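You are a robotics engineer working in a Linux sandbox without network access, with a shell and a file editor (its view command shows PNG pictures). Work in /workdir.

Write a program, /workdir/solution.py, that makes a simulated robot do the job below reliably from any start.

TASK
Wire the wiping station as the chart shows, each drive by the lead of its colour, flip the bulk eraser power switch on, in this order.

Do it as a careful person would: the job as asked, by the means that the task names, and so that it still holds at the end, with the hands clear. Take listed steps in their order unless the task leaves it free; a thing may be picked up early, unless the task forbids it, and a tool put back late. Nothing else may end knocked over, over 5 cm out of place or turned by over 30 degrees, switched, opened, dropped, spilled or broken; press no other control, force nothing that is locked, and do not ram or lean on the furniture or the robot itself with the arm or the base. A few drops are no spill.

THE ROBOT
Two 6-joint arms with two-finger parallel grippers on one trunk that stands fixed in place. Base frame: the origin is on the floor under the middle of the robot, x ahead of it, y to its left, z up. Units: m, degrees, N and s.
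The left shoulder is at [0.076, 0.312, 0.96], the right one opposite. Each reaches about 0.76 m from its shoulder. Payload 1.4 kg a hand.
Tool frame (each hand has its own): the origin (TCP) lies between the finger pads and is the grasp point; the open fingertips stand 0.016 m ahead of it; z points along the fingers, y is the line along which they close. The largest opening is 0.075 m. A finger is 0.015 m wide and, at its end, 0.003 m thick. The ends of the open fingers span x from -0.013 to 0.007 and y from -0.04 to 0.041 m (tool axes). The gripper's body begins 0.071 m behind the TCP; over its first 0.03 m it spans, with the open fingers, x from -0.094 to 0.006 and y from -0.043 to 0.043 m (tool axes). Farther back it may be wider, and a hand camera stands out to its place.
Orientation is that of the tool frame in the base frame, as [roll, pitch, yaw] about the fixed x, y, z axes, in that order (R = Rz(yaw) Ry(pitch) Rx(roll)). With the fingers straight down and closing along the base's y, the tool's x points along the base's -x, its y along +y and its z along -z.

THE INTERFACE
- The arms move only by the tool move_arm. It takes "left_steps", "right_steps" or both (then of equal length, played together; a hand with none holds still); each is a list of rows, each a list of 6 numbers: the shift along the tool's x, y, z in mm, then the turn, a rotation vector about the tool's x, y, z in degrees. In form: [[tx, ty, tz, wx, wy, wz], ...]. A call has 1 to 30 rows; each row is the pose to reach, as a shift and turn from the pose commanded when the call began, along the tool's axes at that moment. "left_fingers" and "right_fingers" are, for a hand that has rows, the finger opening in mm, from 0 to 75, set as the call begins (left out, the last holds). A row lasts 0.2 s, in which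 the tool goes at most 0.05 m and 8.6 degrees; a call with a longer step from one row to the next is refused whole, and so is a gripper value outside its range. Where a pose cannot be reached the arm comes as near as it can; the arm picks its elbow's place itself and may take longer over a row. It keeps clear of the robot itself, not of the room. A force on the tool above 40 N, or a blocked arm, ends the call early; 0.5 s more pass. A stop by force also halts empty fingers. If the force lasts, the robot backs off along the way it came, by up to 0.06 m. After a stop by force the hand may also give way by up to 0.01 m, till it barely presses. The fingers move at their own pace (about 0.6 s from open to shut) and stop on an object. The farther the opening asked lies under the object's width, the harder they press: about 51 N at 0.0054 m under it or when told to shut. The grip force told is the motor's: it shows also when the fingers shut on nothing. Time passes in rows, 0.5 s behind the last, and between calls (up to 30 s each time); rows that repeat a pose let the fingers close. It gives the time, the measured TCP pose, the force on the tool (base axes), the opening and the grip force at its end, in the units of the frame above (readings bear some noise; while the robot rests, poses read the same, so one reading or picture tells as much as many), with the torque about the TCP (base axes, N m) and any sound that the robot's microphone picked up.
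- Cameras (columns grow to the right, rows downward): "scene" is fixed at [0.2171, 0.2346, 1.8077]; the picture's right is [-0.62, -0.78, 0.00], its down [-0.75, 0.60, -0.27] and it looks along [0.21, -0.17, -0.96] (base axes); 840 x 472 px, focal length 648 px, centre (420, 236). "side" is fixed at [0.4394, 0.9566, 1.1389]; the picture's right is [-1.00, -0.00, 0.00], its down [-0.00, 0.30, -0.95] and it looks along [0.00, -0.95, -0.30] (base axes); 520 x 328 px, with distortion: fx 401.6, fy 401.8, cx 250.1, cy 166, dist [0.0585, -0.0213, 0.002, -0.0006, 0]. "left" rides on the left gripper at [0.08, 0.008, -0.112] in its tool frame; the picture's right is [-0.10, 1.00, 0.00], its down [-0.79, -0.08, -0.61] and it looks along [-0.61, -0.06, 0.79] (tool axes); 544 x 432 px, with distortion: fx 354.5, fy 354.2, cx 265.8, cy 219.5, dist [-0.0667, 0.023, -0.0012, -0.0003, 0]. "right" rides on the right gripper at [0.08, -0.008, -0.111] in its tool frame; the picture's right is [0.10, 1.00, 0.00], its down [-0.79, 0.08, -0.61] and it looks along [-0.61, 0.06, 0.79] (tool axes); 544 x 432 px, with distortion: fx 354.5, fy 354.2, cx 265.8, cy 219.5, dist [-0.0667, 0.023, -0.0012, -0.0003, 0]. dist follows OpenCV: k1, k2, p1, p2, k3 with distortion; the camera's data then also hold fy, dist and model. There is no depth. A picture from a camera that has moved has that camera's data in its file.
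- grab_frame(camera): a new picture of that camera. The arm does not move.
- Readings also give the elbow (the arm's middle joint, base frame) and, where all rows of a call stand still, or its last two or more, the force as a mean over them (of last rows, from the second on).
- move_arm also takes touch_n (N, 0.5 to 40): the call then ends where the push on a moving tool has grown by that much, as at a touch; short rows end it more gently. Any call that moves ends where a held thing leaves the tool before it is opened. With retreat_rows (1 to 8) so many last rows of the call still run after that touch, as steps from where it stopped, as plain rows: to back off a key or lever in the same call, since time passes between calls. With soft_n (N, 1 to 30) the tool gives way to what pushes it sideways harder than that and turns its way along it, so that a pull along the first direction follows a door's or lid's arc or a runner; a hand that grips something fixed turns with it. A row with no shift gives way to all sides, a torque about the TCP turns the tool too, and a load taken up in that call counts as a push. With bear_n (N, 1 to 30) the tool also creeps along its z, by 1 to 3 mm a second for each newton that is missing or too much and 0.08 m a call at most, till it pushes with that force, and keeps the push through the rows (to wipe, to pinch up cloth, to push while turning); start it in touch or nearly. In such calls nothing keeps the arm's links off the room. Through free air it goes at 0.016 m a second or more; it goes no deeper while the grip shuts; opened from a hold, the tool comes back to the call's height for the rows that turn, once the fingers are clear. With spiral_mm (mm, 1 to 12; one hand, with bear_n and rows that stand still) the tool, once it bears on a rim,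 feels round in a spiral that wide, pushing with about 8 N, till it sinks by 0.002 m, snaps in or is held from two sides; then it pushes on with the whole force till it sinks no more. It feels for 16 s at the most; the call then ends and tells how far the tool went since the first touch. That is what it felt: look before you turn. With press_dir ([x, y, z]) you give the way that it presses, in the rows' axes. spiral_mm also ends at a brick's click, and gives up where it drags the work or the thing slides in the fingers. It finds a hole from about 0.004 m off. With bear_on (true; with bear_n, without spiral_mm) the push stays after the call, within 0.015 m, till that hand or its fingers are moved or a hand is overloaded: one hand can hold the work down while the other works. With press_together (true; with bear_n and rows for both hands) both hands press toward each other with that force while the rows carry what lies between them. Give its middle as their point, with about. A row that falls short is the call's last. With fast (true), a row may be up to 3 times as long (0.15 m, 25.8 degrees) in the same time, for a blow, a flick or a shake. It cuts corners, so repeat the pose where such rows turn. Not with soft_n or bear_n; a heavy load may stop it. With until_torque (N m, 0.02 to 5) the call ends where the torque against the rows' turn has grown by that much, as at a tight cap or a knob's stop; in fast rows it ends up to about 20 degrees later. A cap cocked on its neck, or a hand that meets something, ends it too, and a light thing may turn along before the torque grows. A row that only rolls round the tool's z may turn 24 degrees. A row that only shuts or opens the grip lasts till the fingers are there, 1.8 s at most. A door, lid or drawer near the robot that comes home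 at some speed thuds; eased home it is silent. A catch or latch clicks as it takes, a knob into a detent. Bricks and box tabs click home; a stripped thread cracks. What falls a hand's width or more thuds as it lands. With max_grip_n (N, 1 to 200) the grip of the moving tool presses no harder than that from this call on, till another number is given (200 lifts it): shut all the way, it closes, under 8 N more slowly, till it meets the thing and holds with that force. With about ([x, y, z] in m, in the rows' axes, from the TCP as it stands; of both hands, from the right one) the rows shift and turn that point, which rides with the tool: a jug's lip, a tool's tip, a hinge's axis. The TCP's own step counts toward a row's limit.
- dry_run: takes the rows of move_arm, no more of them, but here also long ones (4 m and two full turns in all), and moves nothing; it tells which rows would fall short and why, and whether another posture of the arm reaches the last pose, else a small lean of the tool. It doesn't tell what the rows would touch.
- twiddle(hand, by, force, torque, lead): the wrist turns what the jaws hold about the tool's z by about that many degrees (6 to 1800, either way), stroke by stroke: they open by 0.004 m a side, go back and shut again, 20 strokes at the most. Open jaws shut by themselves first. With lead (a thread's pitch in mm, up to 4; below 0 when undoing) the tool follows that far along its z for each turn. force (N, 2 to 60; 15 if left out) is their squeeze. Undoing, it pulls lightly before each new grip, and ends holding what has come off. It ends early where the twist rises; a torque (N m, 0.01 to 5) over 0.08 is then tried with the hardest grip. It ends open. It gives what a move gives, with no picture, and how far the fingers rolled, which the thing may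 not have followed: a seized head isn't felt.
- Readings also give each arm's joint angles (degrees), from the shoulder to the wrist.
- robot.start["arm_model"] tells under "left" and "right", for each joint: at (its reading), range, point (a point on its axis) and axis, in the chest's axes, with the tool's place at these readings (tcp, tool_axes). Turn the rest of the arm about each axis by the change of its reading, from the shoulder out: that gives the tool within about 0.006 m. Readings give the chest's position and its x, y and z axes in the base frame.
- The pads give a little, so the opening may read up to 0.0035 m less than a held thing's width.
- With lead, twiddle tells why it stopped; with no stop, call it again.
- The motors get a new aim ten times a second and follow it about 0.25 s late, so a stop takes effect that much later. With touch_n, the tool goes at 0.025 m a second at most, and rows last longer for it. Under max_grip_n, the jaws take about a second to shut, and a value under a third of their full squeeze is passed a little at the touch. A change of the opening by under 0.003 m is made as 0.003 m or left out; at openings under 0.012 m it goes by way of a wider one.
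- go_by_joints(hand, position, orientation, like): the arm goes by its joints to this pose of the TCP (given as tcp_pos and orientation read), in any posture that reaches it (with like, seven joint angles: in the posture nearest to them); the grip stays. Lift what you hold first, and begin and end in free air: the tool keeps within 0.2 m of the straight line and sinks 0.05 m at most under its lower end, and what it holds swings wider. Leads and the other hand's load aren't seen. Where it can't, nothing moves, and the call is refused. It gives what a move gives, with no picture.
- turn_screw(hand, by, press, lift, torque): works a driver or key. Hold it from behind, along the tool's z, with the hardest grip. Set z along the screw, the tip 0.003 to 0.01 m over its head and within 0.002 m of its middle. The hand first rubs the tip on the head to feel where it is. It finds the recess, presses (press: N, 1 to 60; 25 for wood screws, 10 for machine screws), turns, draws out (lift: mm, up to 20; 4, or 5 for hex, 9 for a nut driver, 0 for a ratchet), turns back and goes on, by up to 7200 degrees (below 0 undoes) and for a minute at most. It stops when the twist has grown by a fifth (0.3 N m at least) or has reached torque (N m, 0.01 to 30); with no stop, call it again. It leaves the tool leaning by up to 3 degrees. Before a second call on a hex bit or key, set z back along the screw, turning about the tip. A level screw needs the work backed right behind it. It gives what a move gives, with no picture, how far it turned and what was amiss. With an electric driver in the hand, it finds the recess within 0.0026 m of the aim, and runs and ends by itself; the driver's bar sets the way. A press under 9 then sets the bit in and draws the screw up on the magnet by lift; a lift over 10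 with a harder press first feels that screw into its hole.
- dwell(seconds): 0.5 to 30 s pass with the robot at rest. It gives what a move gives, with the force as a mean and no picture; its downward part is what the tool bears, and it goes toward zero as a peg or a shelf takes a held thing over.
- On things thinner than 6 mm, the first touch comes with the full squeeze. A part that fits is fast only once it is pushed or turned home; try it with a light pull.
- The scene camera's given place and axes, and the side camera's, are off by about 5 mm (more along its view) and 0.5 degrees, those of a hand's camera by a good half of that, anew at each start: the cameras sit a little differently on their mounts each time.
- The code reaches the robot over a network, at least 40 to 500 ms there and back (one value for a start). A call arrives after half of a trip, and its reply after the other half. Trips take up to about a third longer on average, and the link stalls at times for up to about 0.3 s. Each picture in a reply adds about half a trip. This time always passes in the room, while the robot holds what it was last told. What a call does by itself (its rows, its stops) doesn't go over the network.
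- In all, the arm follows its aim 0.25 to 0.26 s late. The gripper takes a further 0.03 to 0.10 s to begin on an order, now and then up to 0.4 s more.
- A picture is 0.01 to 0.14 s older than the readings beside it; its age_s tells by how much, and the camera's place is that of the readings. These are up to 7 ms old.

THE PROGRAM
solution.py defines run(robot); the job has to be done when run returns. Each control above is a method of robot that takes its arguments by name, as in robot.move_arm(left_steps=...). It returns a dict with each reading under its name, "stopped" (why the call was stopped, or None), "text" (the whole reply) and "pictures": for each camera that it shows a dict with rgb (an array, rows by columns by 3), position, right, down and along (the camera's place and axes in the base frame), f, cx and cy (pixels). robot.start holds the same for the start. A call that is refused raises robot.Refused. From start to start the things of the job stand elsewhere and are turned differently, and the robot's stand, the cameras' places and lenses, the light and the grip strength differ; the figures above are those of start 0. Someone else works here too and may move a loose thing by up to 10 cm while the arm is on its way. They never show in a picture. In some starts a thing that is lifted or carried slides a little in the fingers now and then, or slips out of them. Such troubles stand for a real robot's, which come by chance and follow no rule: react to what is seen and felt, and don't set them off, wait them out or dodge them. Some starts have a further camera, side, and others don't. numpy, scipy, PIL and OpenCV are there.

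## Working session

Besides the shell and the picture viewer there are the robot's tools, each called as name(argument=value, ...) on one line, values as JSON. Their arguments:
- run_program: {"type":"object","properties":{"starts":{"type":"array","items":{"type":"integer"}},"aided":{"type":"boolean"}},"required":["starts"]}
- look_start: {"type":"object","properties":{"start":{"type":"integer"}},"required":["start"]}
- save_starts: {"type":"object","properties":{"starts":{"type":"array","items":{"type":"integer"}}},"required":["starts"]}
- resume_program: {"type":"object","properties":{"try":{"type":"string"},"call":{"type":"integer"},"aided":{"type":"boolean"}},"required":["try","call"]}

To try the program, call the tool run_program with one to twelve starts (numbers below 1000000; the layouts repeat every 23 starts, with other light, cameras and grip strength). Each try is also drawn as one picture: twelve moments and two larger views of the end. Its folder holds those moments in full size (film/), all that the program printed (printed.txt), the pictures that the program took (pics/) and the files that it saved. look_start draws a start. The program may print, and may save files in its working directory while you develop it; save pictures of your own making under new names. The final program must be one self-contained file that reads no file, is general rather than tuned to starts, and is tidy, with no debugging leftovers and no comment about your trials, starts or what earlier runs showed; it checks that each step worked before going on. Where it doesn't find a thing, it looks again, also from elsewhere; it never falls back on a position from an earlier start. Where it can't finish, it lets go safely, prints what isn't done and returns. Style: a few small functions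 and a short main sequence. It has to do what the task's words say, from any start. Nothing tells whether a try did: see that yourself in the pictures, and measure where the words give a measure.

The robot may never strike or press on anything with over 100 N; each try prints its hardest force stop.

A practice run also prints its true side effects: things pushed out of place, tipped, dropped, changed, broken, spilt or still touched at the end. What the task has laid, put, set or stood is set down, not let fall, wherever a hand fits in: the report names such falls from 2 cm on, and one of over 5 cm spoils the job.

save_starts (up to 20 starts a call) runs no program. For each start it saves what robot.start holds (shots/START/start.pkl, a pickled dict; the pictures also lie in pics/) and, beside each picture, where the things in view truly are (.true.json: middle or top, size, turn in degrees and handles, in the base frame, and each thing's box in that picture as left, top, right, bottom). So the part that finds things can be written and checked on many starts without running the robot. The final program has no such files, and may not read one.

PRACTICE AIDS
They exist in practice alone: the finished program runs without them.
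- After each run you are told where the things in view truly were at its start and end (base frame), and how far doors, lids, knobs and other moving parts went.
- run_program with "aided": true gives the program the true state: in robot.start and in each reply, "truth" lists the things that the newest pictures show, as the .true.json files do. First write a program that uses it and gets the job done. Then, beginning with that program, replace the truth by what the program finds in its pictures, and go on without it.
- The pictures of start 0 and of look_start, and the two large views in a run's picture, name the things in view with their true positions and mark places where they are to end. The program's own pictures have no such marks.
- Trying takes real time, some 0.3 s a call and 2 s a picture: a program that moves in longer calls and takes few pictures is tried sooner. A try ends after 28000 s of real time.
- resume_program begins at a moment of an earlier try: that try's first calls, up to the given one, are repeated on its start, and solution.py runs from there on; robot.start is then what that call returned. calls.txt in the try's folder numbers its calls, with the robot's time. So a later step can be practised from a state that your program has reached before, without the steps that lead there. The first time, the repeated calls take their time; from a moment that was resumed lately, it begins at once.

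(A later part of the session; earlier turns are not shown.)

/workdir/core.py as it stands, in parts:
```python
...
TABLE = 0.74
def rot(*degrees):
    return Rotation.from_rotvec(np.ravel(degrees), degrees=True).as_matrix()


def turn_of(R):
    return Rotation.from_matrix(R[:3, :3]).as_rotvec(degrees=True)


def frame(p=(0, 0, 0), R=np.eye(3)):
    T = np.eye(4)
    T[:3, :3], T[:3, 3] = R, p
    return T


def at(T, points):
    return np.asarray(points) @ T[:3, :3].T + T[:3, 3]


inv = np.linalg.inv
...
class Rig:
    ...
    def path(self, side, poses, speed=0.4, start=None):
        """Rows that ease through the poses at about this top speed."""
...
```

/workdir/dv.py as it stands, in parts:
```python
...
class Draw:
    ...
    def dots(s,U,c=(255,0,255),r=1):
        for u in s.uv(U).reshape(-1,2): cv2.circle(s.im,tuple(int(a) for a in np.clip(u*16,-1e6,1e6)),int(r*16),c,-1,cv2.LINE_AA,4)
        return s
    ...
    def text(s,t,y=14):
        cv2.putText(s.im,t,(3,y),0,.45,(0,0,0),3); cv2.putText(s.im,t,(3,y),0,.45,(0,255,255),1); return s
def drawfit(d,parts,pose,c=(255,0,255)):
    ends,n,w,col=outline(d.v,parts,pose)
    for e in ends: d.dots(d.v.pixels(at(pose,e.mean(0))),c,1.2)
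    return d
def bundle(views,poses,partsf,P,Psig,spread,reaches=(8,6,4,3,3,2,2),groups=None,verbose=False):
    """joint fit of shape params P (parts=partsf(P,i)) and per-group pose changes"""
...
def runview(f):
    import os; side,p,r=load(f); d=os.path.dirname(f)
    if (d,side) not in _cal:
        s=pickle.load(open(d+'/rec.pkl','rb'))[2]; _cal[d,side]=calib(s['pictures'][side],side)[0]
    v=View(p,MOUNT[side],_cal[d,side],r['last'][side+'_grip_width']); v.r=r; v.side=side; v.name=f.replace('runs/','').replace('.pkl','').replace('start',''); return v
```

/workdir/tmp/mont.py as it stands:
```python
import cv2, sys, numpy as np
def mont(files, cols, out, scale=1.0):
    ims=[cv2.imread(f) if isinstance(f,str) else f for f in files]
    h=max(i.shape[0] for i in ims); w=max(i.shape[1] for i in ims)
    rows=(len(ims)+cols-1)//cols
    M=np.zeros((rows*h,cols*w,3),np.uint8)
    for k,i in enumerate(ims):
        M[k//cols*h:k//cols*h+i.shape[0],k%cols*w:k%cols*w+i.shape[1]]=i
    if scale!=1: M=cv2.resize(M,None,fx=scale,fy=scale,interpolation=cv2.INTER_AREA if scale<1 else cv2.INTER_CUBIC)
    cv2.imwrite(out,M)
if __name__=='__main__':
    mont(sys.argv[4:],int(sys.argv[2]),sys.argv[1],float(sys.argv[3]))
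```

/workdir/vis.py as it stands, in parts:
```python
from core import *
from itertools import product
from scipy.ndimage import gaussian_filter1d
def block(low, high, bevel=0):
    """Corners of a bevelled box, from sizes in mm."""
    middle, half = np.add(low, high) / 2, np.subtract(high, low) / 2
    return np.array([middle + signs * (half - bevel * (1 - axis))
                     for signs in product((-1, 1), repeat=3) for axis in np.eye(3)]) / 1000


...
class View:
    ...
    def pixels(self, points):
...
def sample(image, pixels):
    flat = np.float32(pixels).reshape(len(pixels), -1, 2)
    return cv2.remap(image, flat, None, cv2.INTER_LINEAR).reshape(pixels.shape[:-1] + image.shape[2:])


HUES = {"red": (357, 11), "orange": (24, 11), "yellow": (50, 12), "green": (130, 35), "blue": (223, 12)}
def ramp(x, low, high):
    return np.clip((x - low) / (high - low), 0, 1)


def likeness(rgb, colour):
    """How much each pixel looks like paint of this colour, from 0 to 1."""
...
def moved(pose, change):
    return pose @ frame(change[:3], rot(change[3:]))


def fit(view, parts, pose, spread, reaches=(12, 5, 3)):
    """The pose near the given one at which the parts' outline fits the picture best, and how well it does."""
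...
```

View /workdir/tmp/a.png

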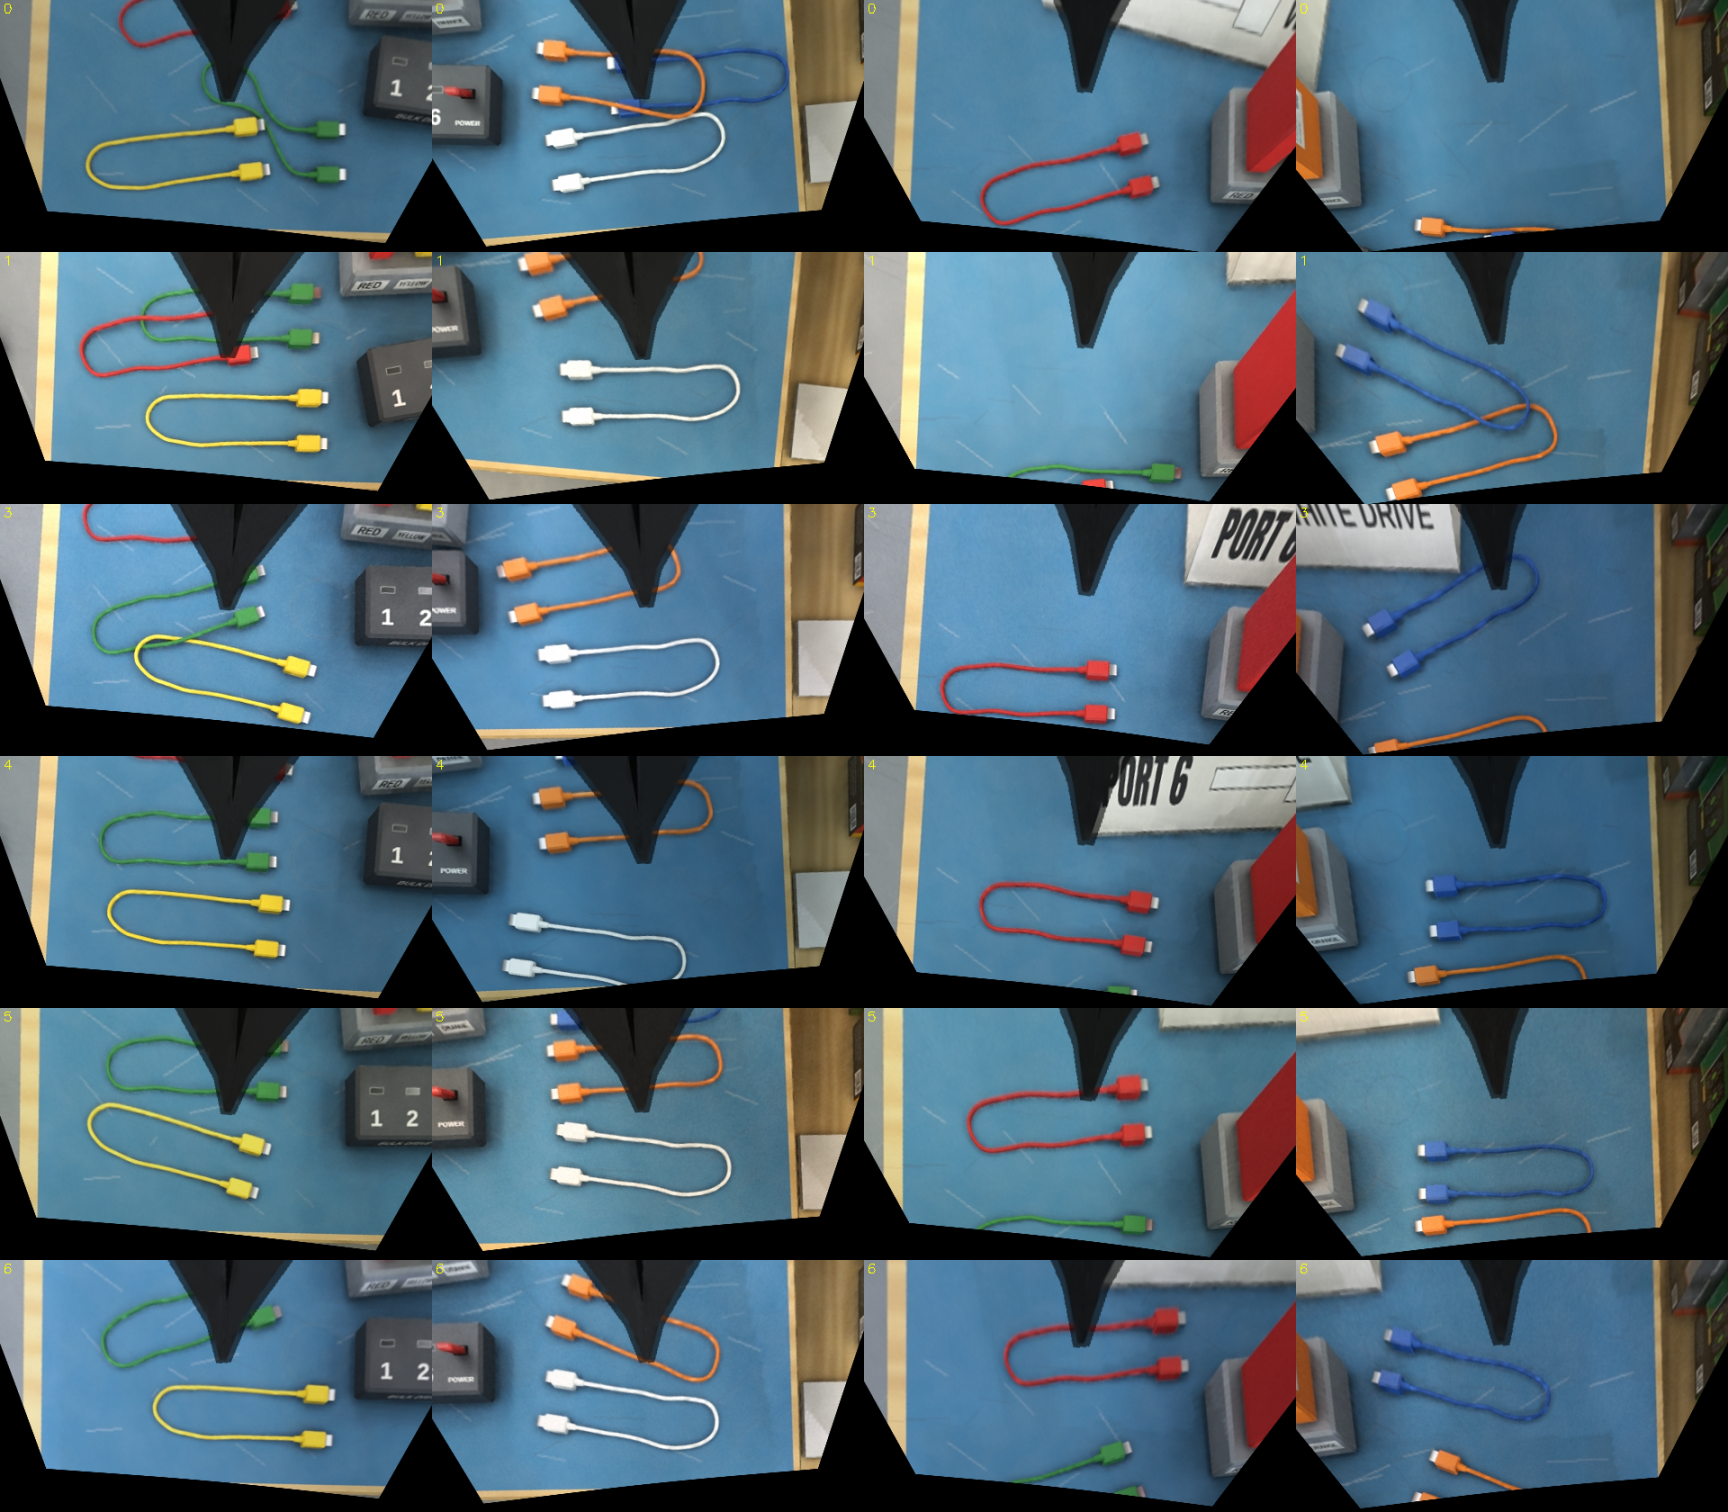

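```bash
cd /workdir && cat > tmp/s2.py <<'EOF'
import sys; sys.path.insert(0,'/workdir')
from dv import *
H=[np.zeros((500,500,4)) for _ in range(3)]
for f in sorted(glob.glob('runs/017_start*/p*lead?.pkl')):
    v=runview(f); x=.42 if 'lead0' in f else .62; y=.33 if v.side=='left' else -.26
    X,Y=np.meshgrid(np.arange(x+.12,max(x-.12,.33),-.001),np.arange(y+.13,y-.13,-.001),indexing='ij'); U=v.pixels(np.dstack([X,Y,X*0+.742]))
    rgb=cv2.GaussianBlur(sample(v.rgb,U),(0,0),.7); ok=sample(v.free,U)>.9
    if ok.sum()<5000 or 'start2/' in f or 'start11/' in f: continue
    mat=np.median(rgb[ok],0); c=rgb[ok]
    if 'lead0' in f: print(v.name,mat.round(),np.log(mat/mat[1]).round(2),end=' | ')
    for k,cc in enumerate([c,c/mat*[62,120,160]*mat[1]/120]):
        L=np.log(cc+8); a=L[:,0]-L[:,1]; b=L[:,2]-L[:,1]
        np.add.at(H[k],(np.clip(250-b*130,0,499).astype(int),np.clip(220+a*130,0,499).astype(int)),np.c_[c[:,::-1],np.ones(len(c))])
mont([(h[...,:3]/(h[...,3:]+1e-6)*np.clip(np.log1p(h[...,3:])/3,0,1)).astype('u1') for h in H[:2]],2,'tmp/a.png',1.5)
EOF
python tmp/s2.py
```

```text
017_0/p004_llead0 [ 71. 116. 141.] [-0.49  0.    0.19] | 017_0/p005_rlead0 [ 77. 123. 151.] [-0.47  0.    0.21] | 017_1/p004_llead0 [ 99. 147. 166.] [-0.39  0.    0.13] | 017_1/p005_rlead0 [ 90. 138. 160.] [-0.43  0.    0.15] | 017_10/p004_llead0 [ 86. 138. 171.] [-0.47  0.    0.22] | 017_10/p005_rlead0 [ 62. 110. 148.] [-0.58  0.    0.3 ] | 017_3/p004_llead0 [ 97. 152. 185.] [-0.44  0.    0.2 ] | 017_3/p005_rlead0 [ 83. 131. 167.] [-0.45  0.    0.24] | 017_4/p004_llead0 [ 79. 126. 150.] [-0.47  0.    0.17] | 017_4/p005_rlead0 [ 57.  99. 129.] [-0.55  0.    0.27] | 017_5/p004_llead0 [ 81. 131. 149.] [-0.48  0.    0.13] | 017_5/p005_rlead0 [ 86. 126. 143.] [-0.38  0.    0.13] | 017_6/p004_llead0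 [ 84. 135. 169.] [-0.47  0.    0.22] | 017_6/p005_rlead0 [ 85. 133. 167.] [-0.45  0.    0.22] | 017_7/p004_llead0 [ 91. 146. 172.] [-0.48  0.    0.16] | 017_7/p005_rlead0 [ 81. 132. 166.] [-0.49  0.    0.23] | 017_8/p004_llead0 [ 80. 130. 161.] [-0.49  0.    0.21] | 017_8/p005_rlead0 [ 77. 124. 154.] [-0.47  0.    0.22] | 017_9/p004_llead0 [ 80. 138. 170.] [-0.54  0.    0.21] | 017_9/p005_rlead0 [ 68. 111. 141.] [-0.49  0.    0.24] | 
```

View /workdir/tmp/a.png

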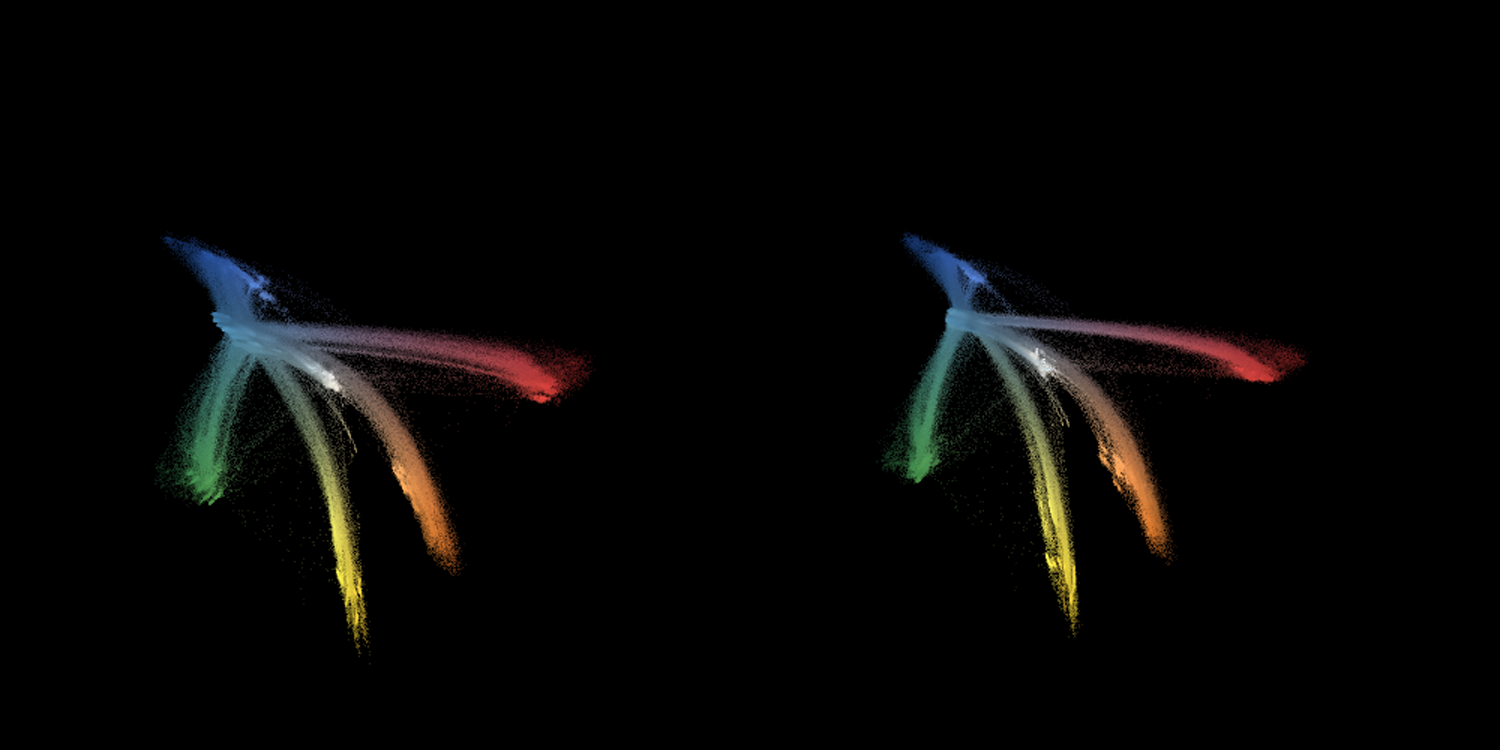

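```bash
cd /workdir && cat > station.py <<'EOF'
from vis import *

COLOURS = list(HUES) + ["white"]
ROW = (2.5 - np.arange(6))[:, None] * [0, 1, 0]
DRIVES, PORTS = 0.044 * ROW, 0.038 * ROW
DRIVE = block([-26, -11, -75], [52, 11, 0], 3)
DIGITS = PORTS + [-0.03, 0, 0]
SWITCH = np.array([0, -0.133, 0.012])


def rack_parts(order):
    return [(DRIVE + place, colour) for place, colour in zip(DRIVES, order)]


def scan(view, image, points, xs, height, step):
    """What the image shows at the points of a thing, for every place where it may stand."""
    grid = np.stack(np.meshgrid(np.arange(*xs, step), np.arange(-0.08, 0.15, step), [height]), -1).reshape(-1, 3)
    turns = [rot(0, 0, yaw) for yaw in range(-18, 19, 3)]
    shown = np.concatenate([sample(image, view.pixels(grid[:, None] + points.reshape(-1, 3) @ R.T)) for R in turns])
    return shown.reshape((-1,) + points.shape[:-1] + image.shape[2:]), lambda k: frame(grid[k % len(grid)], turns[k // len(grid)])


def find_rack(view):
    """The rack's pose and its drives' colours from left to right."""
    maps = np.dstack([cv2.blur(likeness(view.rgb, colour), (5, 5)) * view.free for colour in COLOURS])
    spots = np.array([[-26, 0, -65], [-26, 0, -30], [-23, -6, 0], [-23, 6, 0], [45, -6, 0], [45, 6, 0]]) / 1000
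    shown, pose = scan(view, maps, DRIVES[:, None] + spots, (0.5, 0.68), TABLE + 0.105, 0.007)
    shown = shown.mean(2)
    best = shown.max(1).sum(1).argmax()
    order = [COLOURS[k] for k in linear_sum_assignment(-shown[best])[1]]
    pose, quality = fit(view, rack_parts(order), pose(best), [0.015] * 3 + [3] * 3, (20, 10, 5, 3))
    return pose, order, quality


def white_print(view):
    light = view.rgb.min(2)
    return ramp(light / (cv2.morphologyEx(light, cv2.MORPH_OPEN, np.ones((15, 15))) + 20), 1.3, 2) * view.free


def fit_hub(view, pose, spread):
    """The pose near the given one at which the hub's digits fit the picture, and how many are seen."""
    ink, change, spread = white_print(view), np.zeros(6), np.array(spread, float)
    patch = np.stack(np.meshgrid(np.linspace(-13, 13, 40), np.linspace(-15, 15, 46), [0]), -1).reshape(-1, 3) / 1000
    for _ in range(5):
        now = moved(pose, change * spread)
        pixels = view.pixels(at(now, DIGITS[:, None] + patch))
        weights = sample(ink, pixels)
        middles = DIGITS + weights @ patch / (weights.sum(1)[:, None] + 1e-6)
        seen = (abs(weights.mean(1) - 0.1) < 0.07) & (sample(view.free, pixels).mean(1) > 0.9)
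        place = lambda T, points=DIGITS: view.pixels(at(T, points[seen])).ravel()
        slopes = np.array([place(moved(pose, (change + 0.01 * e) * spread)) - place(now) for e in np.eye(6)]) / 0.01
        change += np.linalg.solve(slopes @ slopes.T + 0.25 * np.eye(6), slopes @ (place(now, middles) - place(now)) - 0.25 * change)
    fit_hub.dbg = middles, weights.mean(1), place(now, middles) - place(now)
    return moved(pose, change * spread), seen.sum()


def find_hub(view):
    maps = np.dstack([cv2.GaussianBlur(a, (0, 0), 4) for a in (white_print(view), likeness(view.rgb, "red") / 4)])
    shown, pose = scan(view, maps, np.r_[DIGITS, DIGITS[1:] + [0, 0.019, 0], [SWITCH]], (0.4, 0.56), TABLE + 0.029, 0.005)
    best = (shown[:, :6, 0].sum(1) - shown[:, 6:11, 0].sum(1) + shown[:, 11, 1]).argmax()
    return fit_hub(view, pose(best), [0.015] * 3 + [3] * 3)
EOF
sed -i 's/^from itertools import product/from itertools import product\nfrom scipy.optimize import linear_sum_assignment/' vis.py
cat > tmp/s3.py <<'EOF'
import sys; sys.path.insert(0,'/workdir')
from dv import *
from station import *
ims=[]
def ps(T): return f"{T[:3,3].round(3)} {turn_of(T).round(1)}"
for n in range(12):
  for tag in sys.argv[1:]:
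    v=runview(glob.glob(f'runs/017_start{n}/p*_{tag}.pkl')[0]); t=time.time()
    T,order,q=find_rack(v); t1=time.time(); H,k=find_hub(v)
    print(n,tag,''.join(c[0] for c in order),ps(T),round(q,2),'|',ps(H),k,'|',ps(inv(H)@T),np.abs(fit_hub.dbg[2]).max(initial=0).round(1),round(t1-t,2),round(time.time()-t1,2))
    d=drawfit(Draw(v,1),rack_parts(order),T).dots(v.pixels(at(H,np.r_[DIGITS,PORTS,[SWITCH]])),(0,0,255),1.5).dots(v.pixels(at(T,DRIVES)),(0,255,255),1.5).text(v.name); ims.append(d.im)
mont(ims[:12],4,'tmp/a.png',.8)
EOF
python tmp/s3.py lS2 rS2
```

```text
0 lS2 rygbwo [0.593 0.051 0.846] [ 1.1  1.  -1.2] 0.87 | [0.491 0.052 0.769] [ 2.1 -0.2 -6.1] 6 | [0.101 0.012 0.076] [-1.   1.2  5. ] 0.4 0.12 0.04
0 rS2 rygbwo [0.59  0.06  0.849] [-2.  -0.9  3.3] 0.95 | [0.491 0.05  0.768] [-0.5 -0.  -1.6] 6 | [0.098 0.012 0.081] [-1.4 -0.9  4.8] 0.4 0.1 0.04
1 lS2 rygbwo [0.566 0.066 0.84 ] [-0.3  1.6  1.4] 0.94 | [0.46  0.026 0.764] [2.9 0.1 7. ] 3 | [0.11  0.031 0.075] [-3.1  1.5 -5.6] 2.8 0.1 0.04
1 rS2 rygbwo [0.565 0.068 0.852] [ 5.4  1.  -1.8] 0.89 | [0.455 0.044 0.771] [8.5 0.3 7.2] 6 | [0.113 0.022 0.078] [-3.   0.3 -9. ] 3.6 0.09 0.04
2 lS2 rygbwo [0.588 0.035 0.856] [-3.9 -0.5 -4.1] 0.81 | [0.489 0.033 0.771] [-2.1 -0.1  3.3] 4 | [ 0.099 -0.007  0.085] [-1.7 -0.3 -7.4] 0.4 0.09 0.04
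2 rS2 rygbwo [0.595 0.052 0.852] [-0.2  1.6 -6.6] 0.78 | [0.494 0.059 0.769] [1.3 0.  0.7] 6 | [ 0.101 -0.006  0.083] [-1.5  1.5 -7.2] 0.3 0.08 0.04
3 lS2 rygbwo [0.569 0.066 0.838] [ 1.4  2.1 -7.6] 0.95 | [0.474 0.077 0.765] [ 2.5 -0.2 -0.8] 6 | [ 0.095 -0.006  0.073] [-1.2  2.1 -6.9] 0.4 0.09 0.04
3 rS2 rygbwo [0.567 0.067 0.847] [ 1.6  0.9 -5.2] 0.88 | [0.473 0.074 0.77 ] [2.5 0.  1.6] 6 | [ 0.094 -0.006  0.077] [-1.   0.7 -6.8] 0.4 0.09 0.04
4 lS2 rygbwo [0.589 0.047 0.842] [1.2 1.1 4.2] 0.96 | [0.483 0.06  0.767] [ 2.4 -0.1 -3.7] 6 | [ 0.106 -0.003  0.075] [-1.2  1.3  7.8] 0.5 0.09 0.04
4 rS2 rygbwo [0.585 0.052 0.843] [-0.2  1.3  7.9] 0.98 | [0.479 0.057 0.767] [ 1.  -0.  -0.1] 6 | [ 0.106 -0.003  0.076] [-1.2  1.4  7.9] 0.4 0.09 0.04
5 lS2 rygbwo [0.58  0.049 0.854] [-0.7 -0.8  6.6] 0.95 | [0.478 0.06  0.772] [0.7 0.1 2.6] 6 | [ 0.101 -0.015  0.082] [-1.4 -0.8  4. ] 0.4 0.09 0.04
5 rS2 rygbwo [0.576 0.05  0.837] [-1.2  3.2  7.5] 0.95 | [0.469 0.059 0.763] [ 0.  -0.1  3.3] 6 | [ 0.106 -0.015  0.074] [-1.1  3.4  4.2] 0.4 0.09 0.04
6 lS2 rygbwo [0.588 0.047 0.855] [-1.6  4.2  6.9] 0.86 | [0.472 0.051 0.772] [0.2 0.1 0.8] 6 | [ 0.116 -0.005  0.084] [-1.7  4.1  6. ] 0.3 0.09 0.04
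6 rS2 rygbwo [0.582 0.051 0.843] [-0.8  2.   7.8] 0.87 | [0.468 0.054 0.766] [ 0.5 -0.   1.9] 6 | [ 0.114 -0.006  0.076] [-1.3  2.1  5.9] 0.4 0.09 0.04
7 lS2 rygbwo [0.556 0.047 0.843] [0.  1.2 0.6] 0.94 | [0.461 0.017 0.764] [ 3.  -0.   4.9] 4 | [0.097 0.026 0.077] [-2.9  1.2 -4.3] 2.9 0.1 0.04
7 rS2 rygbwo [0.553 0.068 0.864] [ 3.4 -1.6  2.7] 0.91 | [0.461 0.041 0.776] [6.7 0.3 8.2] 4 | [0.095 0.024 0.086] [-3.3 -2.  -5.4] 1.8 0.09 0.04
8 lS2 rygbwo [0.579 0.08  0.844] [ 0.3  1.1 10.8] 0.9 | [0.477 0.076 0.768] [1.6 0.1 6.3] 6 | [ 0.102 -0.005  0.076] [-1.2  1.1  4.5] 0.4 0.09 0.04
8 rS2 rygbwo [0.582 0.08  0.863] [1.3 0.1 9.4] 0.94 | [0.481 0.081 0.778] [2.4 0.2 4.4] 6 | [ 0.1   -0.005  0.086] [-1.1  0.1  4.9] 0.4 0.09 0.04
9 lS2 rygbwo [0.595 0.072 0.855] [-1.   1.9  9. ] 0.96 | [0.471 0.079 0.771] [1.1 0.1 9.9] 5 | [ 0.121 -0.027  0.084] [-2.   2.  -0.9] 0.4 0.09 0.04
9 rS2 rygbwo [0.597 0.06  0.85 ] [2.1 3.6 3.4] 0.88 | [0.476 0.047 0.766] [ 6.3 -0.1  3.7] 5 | [0.122 0.015 0.082] [-4.1  3.8 -0.5] 2.7 0.09 0.04
10 lS2 rygbwo [0.575 0.08  0.846] [2.3 1.  3.1] 0.86 | [0.473 0.102 0.77 ] [3.3 0.  3. ] 6 | [ 0.101 -0.022  0.077] [-0.9  1.   0.1] 0.5 0.09 0.04
10 rS2 rygbwo [0.576 0.07  0.843] [-2.2  0.6  4.7] 0.88 | [0.474 0.083 0.763] [-0.9 -0.1  4.8] 6 | [ 0.1   -0.023  0.079] [-1.4  0.8 -0.1] 0.3 0.09 0.04
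11 lS2 rygbwo [0.563 0.025 0.849] [-0.1  0.4  1.4] 0.9 | [0.46  0.011 0.766] [2.9 0.1 4.2] 3 | [0.104 0.011 0.083] [-3.   0.4 -2.8] 2.8 0.09 0.04
11 rS2 rygbwo [0.568 0.043 0.858] [-1.1 -0.1  5.6] 0.94 | [0.453 0.059 0.772] [ 0.1  0.1 12.3] 6 | [ 0.109 -0.04   0.086] [-1.2 -0.1 -6.8] 0.5 0.09 0.04
```

View /workdir/tmp/a.png

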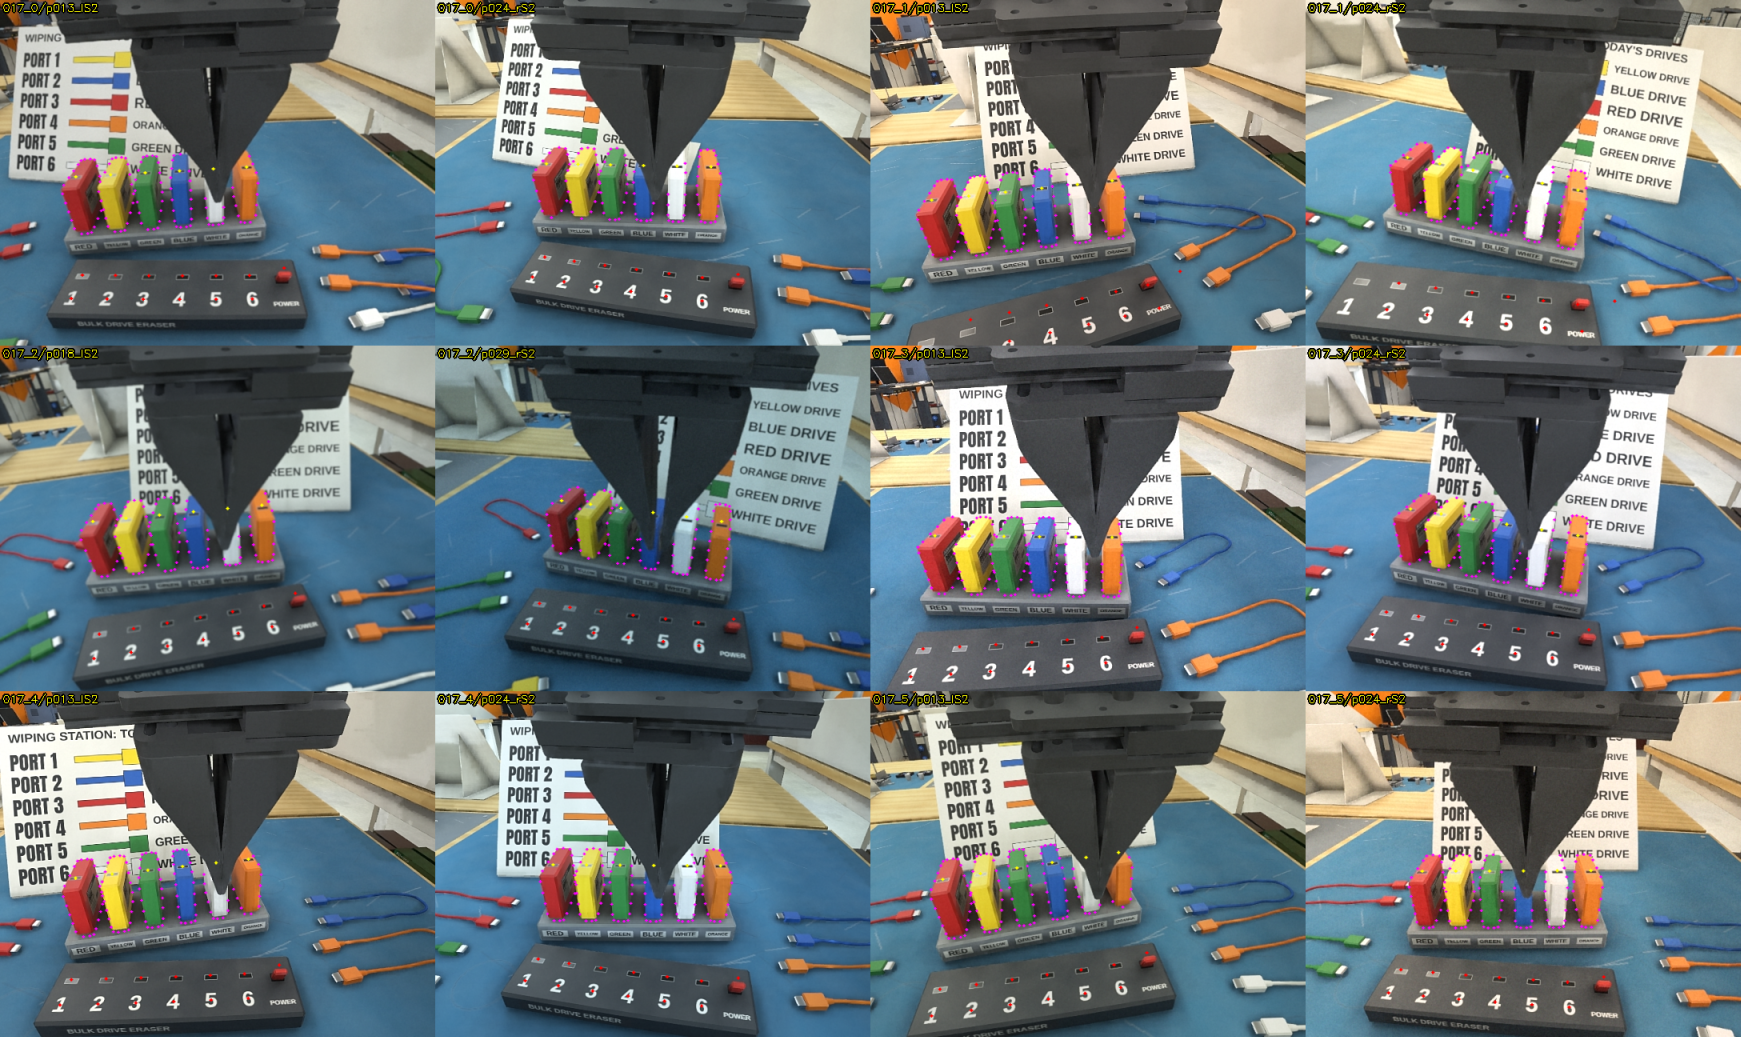

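```bash
cd /workdir && python - <<'EOF'
s=open('station.py').read()
a=s.index('def scan'); b=s.index('def find_rack')
s=s[:a]+'''def scan(view, image, points, middle, far, step):
    """What the image shows at the points of a thing, for each place around middle where it may stand."""
    grid = np.stack(np.meshgrid(*[np.arange(-r, r, step) for r in far], [0]), -1).reshape(-1, 3)
    turns = [rot(0, 0, yaw) for yaw in range(-18, 19, 3)]
    shown = np.concatenate([sample(image, view.pixels(at(middle, grid[:, None] + points.reshape(-1, 3) @ R.T))) for R in turns])
    pose = lambda k: middle @ frame(grid[k % len(grid)], turns[k // len(grid)])
    return shown.reshape((-1,) + points.shape[:-1] + image.shape[2:]), pose


'''+s[b:]
s=s.replace("(0.5, 0.68), TABLE + 0.105, 0.007)","frame([0.58, 0.04, TABLE + 0.105]), (0.08, 0.12), 0.007)")
a=s.index('def find_hub')
s=s[:a]+'''def find_hub(view, rack):
    maps = np.dstack([cv2.GaussianBlur(a, (0, 0), 4) for a in (white_print(view), likeness(view.rgb, "red"))])
    spots = np.r_[DIGITS, DIGITS + [0, 0.019, 0], [SWITCH]]
    shown, pose = scan(view, maps, spots, rack @ frame([-0.105, 0, -0.076]), (0.04, 0.07), 0.004)
    best = (shown[:, :6, 0].sum(1) - shown[:, 6:12, 0].sum(1) + shown[:, 12, 1]).argmax()
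    return fit_hub(view, pose(best), [0.01, 0.01, 0.003, 0.3, 0.3, 3])
'''
s=s.replace("SWITCH = np.array([0, -0.133, 0.012])","SWITCH = np.array([-0.003, -0.133, 0.009])")
open('station.py','w').write(s)
EOF
cat > tmp/s4.py <<'EOF'
import sys; sys.path.insert(0,'/workdir')
from dv import *
import station
from station import *
def ps(T): return f"{T[:3,3].round(3)} {turn_of(T).round(1)}"
V=[];R=[]
for n in range(12):
  for tag in ('lS2','rS2','lS1','rS1'):
    v=runview(glob.glob(f'runs/017_start{n}/p*_{tag}.pkl')[0]); T,order,q=find_rack(v); assert order==['red','yellow','green','blue','white','orange'] and q>.6,(v.name,order,q); V.append(v); R.append(T)
P,X,R=bundle(V,R,lambda P,i:[(block(np.array([P[0],-P[2],P[3]])*1000,np.array([P[1],P[2],0])*1000,P[4]*1000)+P[5]*r,c) for r,c in zip(ROW,order)],[-.026,.052,.011,-.075,.003,.044],[1e-6,.003,.003,.003,.002,1e-6],[.01]*3+[3]*3,(4,3,2,2),verbose=True)
res=.00025; X,Y=np.meshgrid(np.arange(.035,-.06,-res),np.arange(.125,-.16,-res),indexing='ij'); G=np.dstack([X,Y,X*0]); A=[];M=[];Z=[]
for v,T in zip(V,R):
    H,k=find_hub(v,T)
    if k<6: print(v.name,k,fit_hub.dbg[1].round(2)); continue
    M.append(fit_hub.dbg[0]-DIGITS); Z.append(np.r_[(inv(T)@H)[:3,3]*1000,turn_of(inv(T)@H),fit_hub.dbg[1].mean()]); A.append(sample(v.rgb,v.pixels(at(H,G))))
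print(len(M),np.mean(M,0).T*1000,np.std(M,0).T*1000); print(np.mean(Z,0),np.std(Z,0),np.min(Z,0),np.max(Z,0))
A=np.array(A); m=A.mean(0); g=np.mean([norm(np.gradient(cv2.GaussianBlur(a.mean(2),(0,0),1.5)),axis=0) for a in A],0)
for p in PORTS:
    ok=(abs(X-p[0])<.007)&(abs(Y-p[1])<.011); w=np.maximum(g[ok]-np.percentile(g[ok],30),0); print((w@G[ok]/w.sum()-p)[:2]*1000,end=' ')
im=np.vstack([m[...,::-1],np.dstack([g*40]*3)]).clip(0,255).astype('u1')
for p in np.r_[PORTS,DIGITS]: cv2.circle(im,(int((.125-p[1])/res),int((.035-p[0])/res)),2,(0,0,255),-1)
cv2.imwrite('tmp/a.png',im)
EOF
python tmp/s4.py
```

```text
Traceback (most recent call last):
  File "/workdir/tmp/s4.py", line 9, in <module>
    v=runview(glob.glob(f'runs/017_start{n}/p*_{tag}.pkl')[0]); T,order,q=find_rack(v); assert order==['red','yellow','green','blue','white','orange'] and q>.6,(v.name,order,q); V.append(v); R.append(T)
                                                                                               ^^^^^^^^^^^^^^^^^^^^^^^^^^^^^^^^^^^^^^^^^^^^^^^^^^^^^^^^^^^^^^^^
AssertionError: ('017_1/p015_lS1', ['yellow', 'green', 'blue', 'red', 'orange', 'white'], np.float64(0.7646474806980904))
```

View /workdir/tmp/a.png

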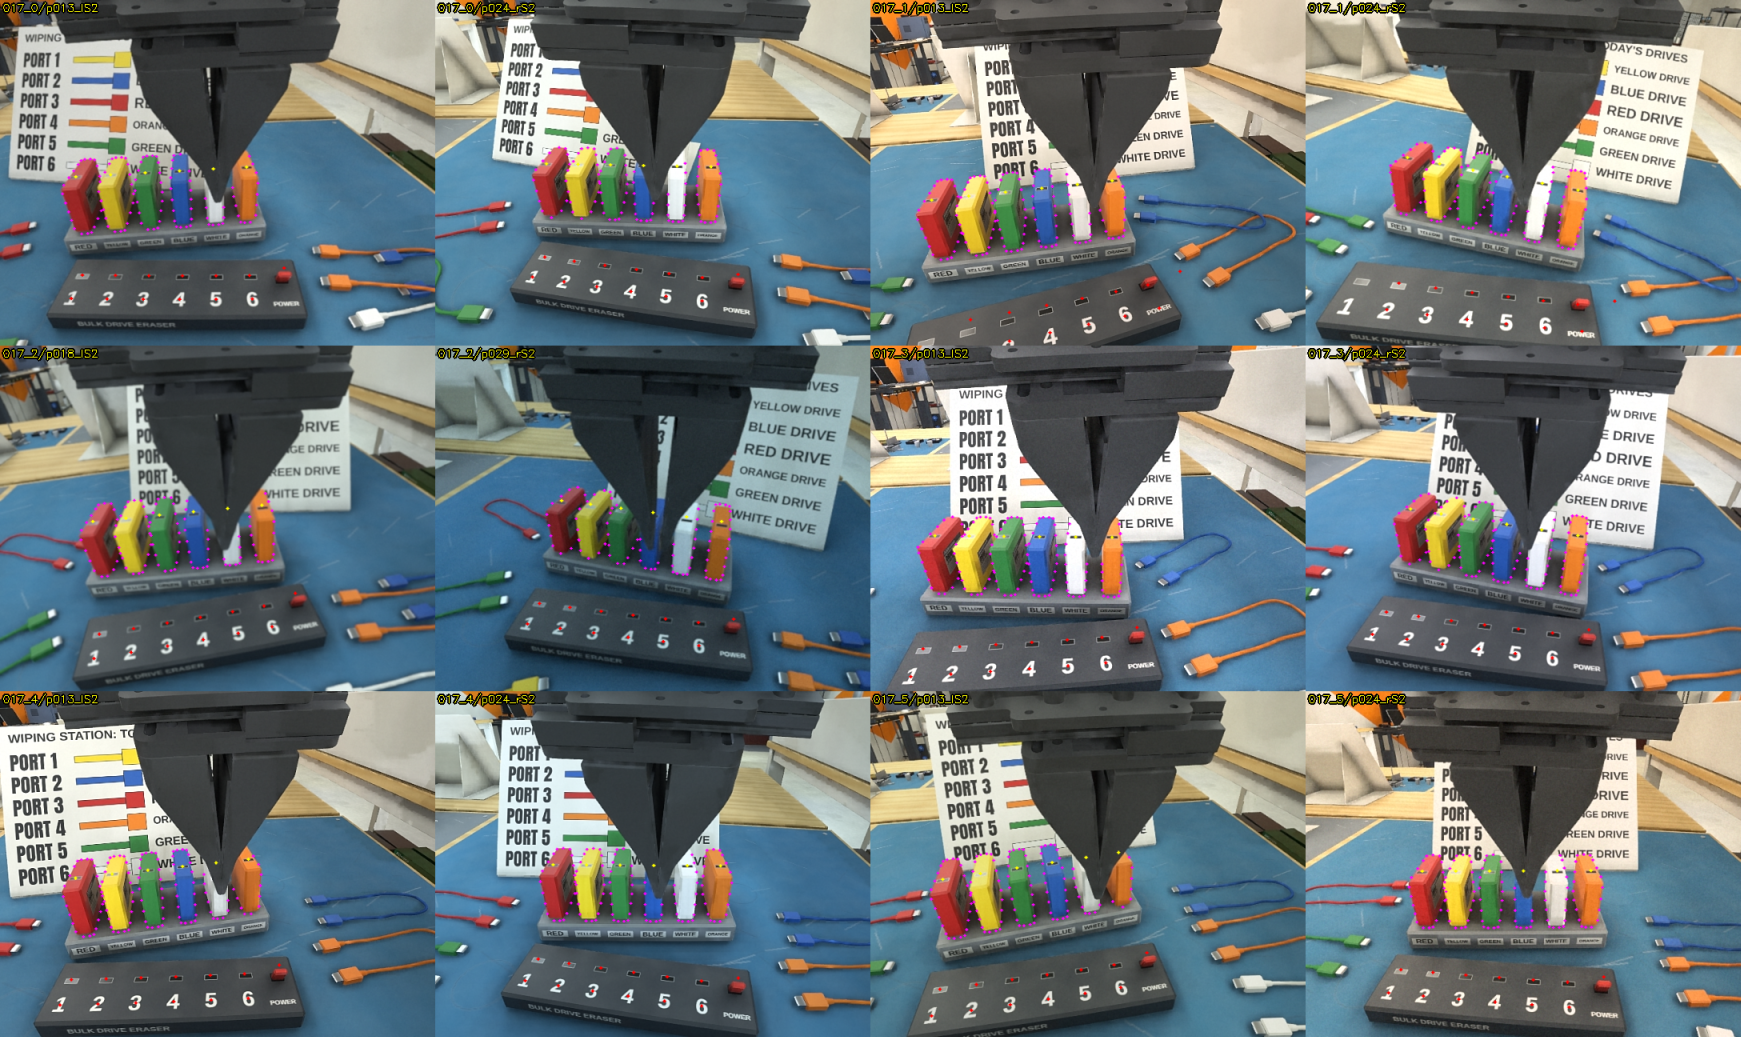

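```bash
cd /workdir && sed -i 's/best = shown.max(1).sum(1).argmax()/best = (shown.max(1) @ [1, 1, 1, 1, 1, 0.3]).argmax()/' station.py && python tmp/s4.py
```

```text
Traceback (most recent call last):
  File "/workdir/tmp/s4.py", line 9, in <module>
    v=runview(glob.glob(f'runs/017_start{n}/p*_{tag}.pkl')[0]); T,order,q=find_rack(v); assert order==['red','yellow','green','blue','white','orange'] and q>.6,(v.name,order,q); V.append(v); R.append(T)
                                                                                               ^^^^^^^^^^^^^^^^^^^^^^^^^^^^^^^^^^^^^^^^^^^^^^^^^^^^^^^^^^^^^^^^
AssertionError: ('017_3/p015_lS1', ['red', 'yellow', 'green', 'blue', 'orange', 'white'], np.float64(0.4121723468832806))
```

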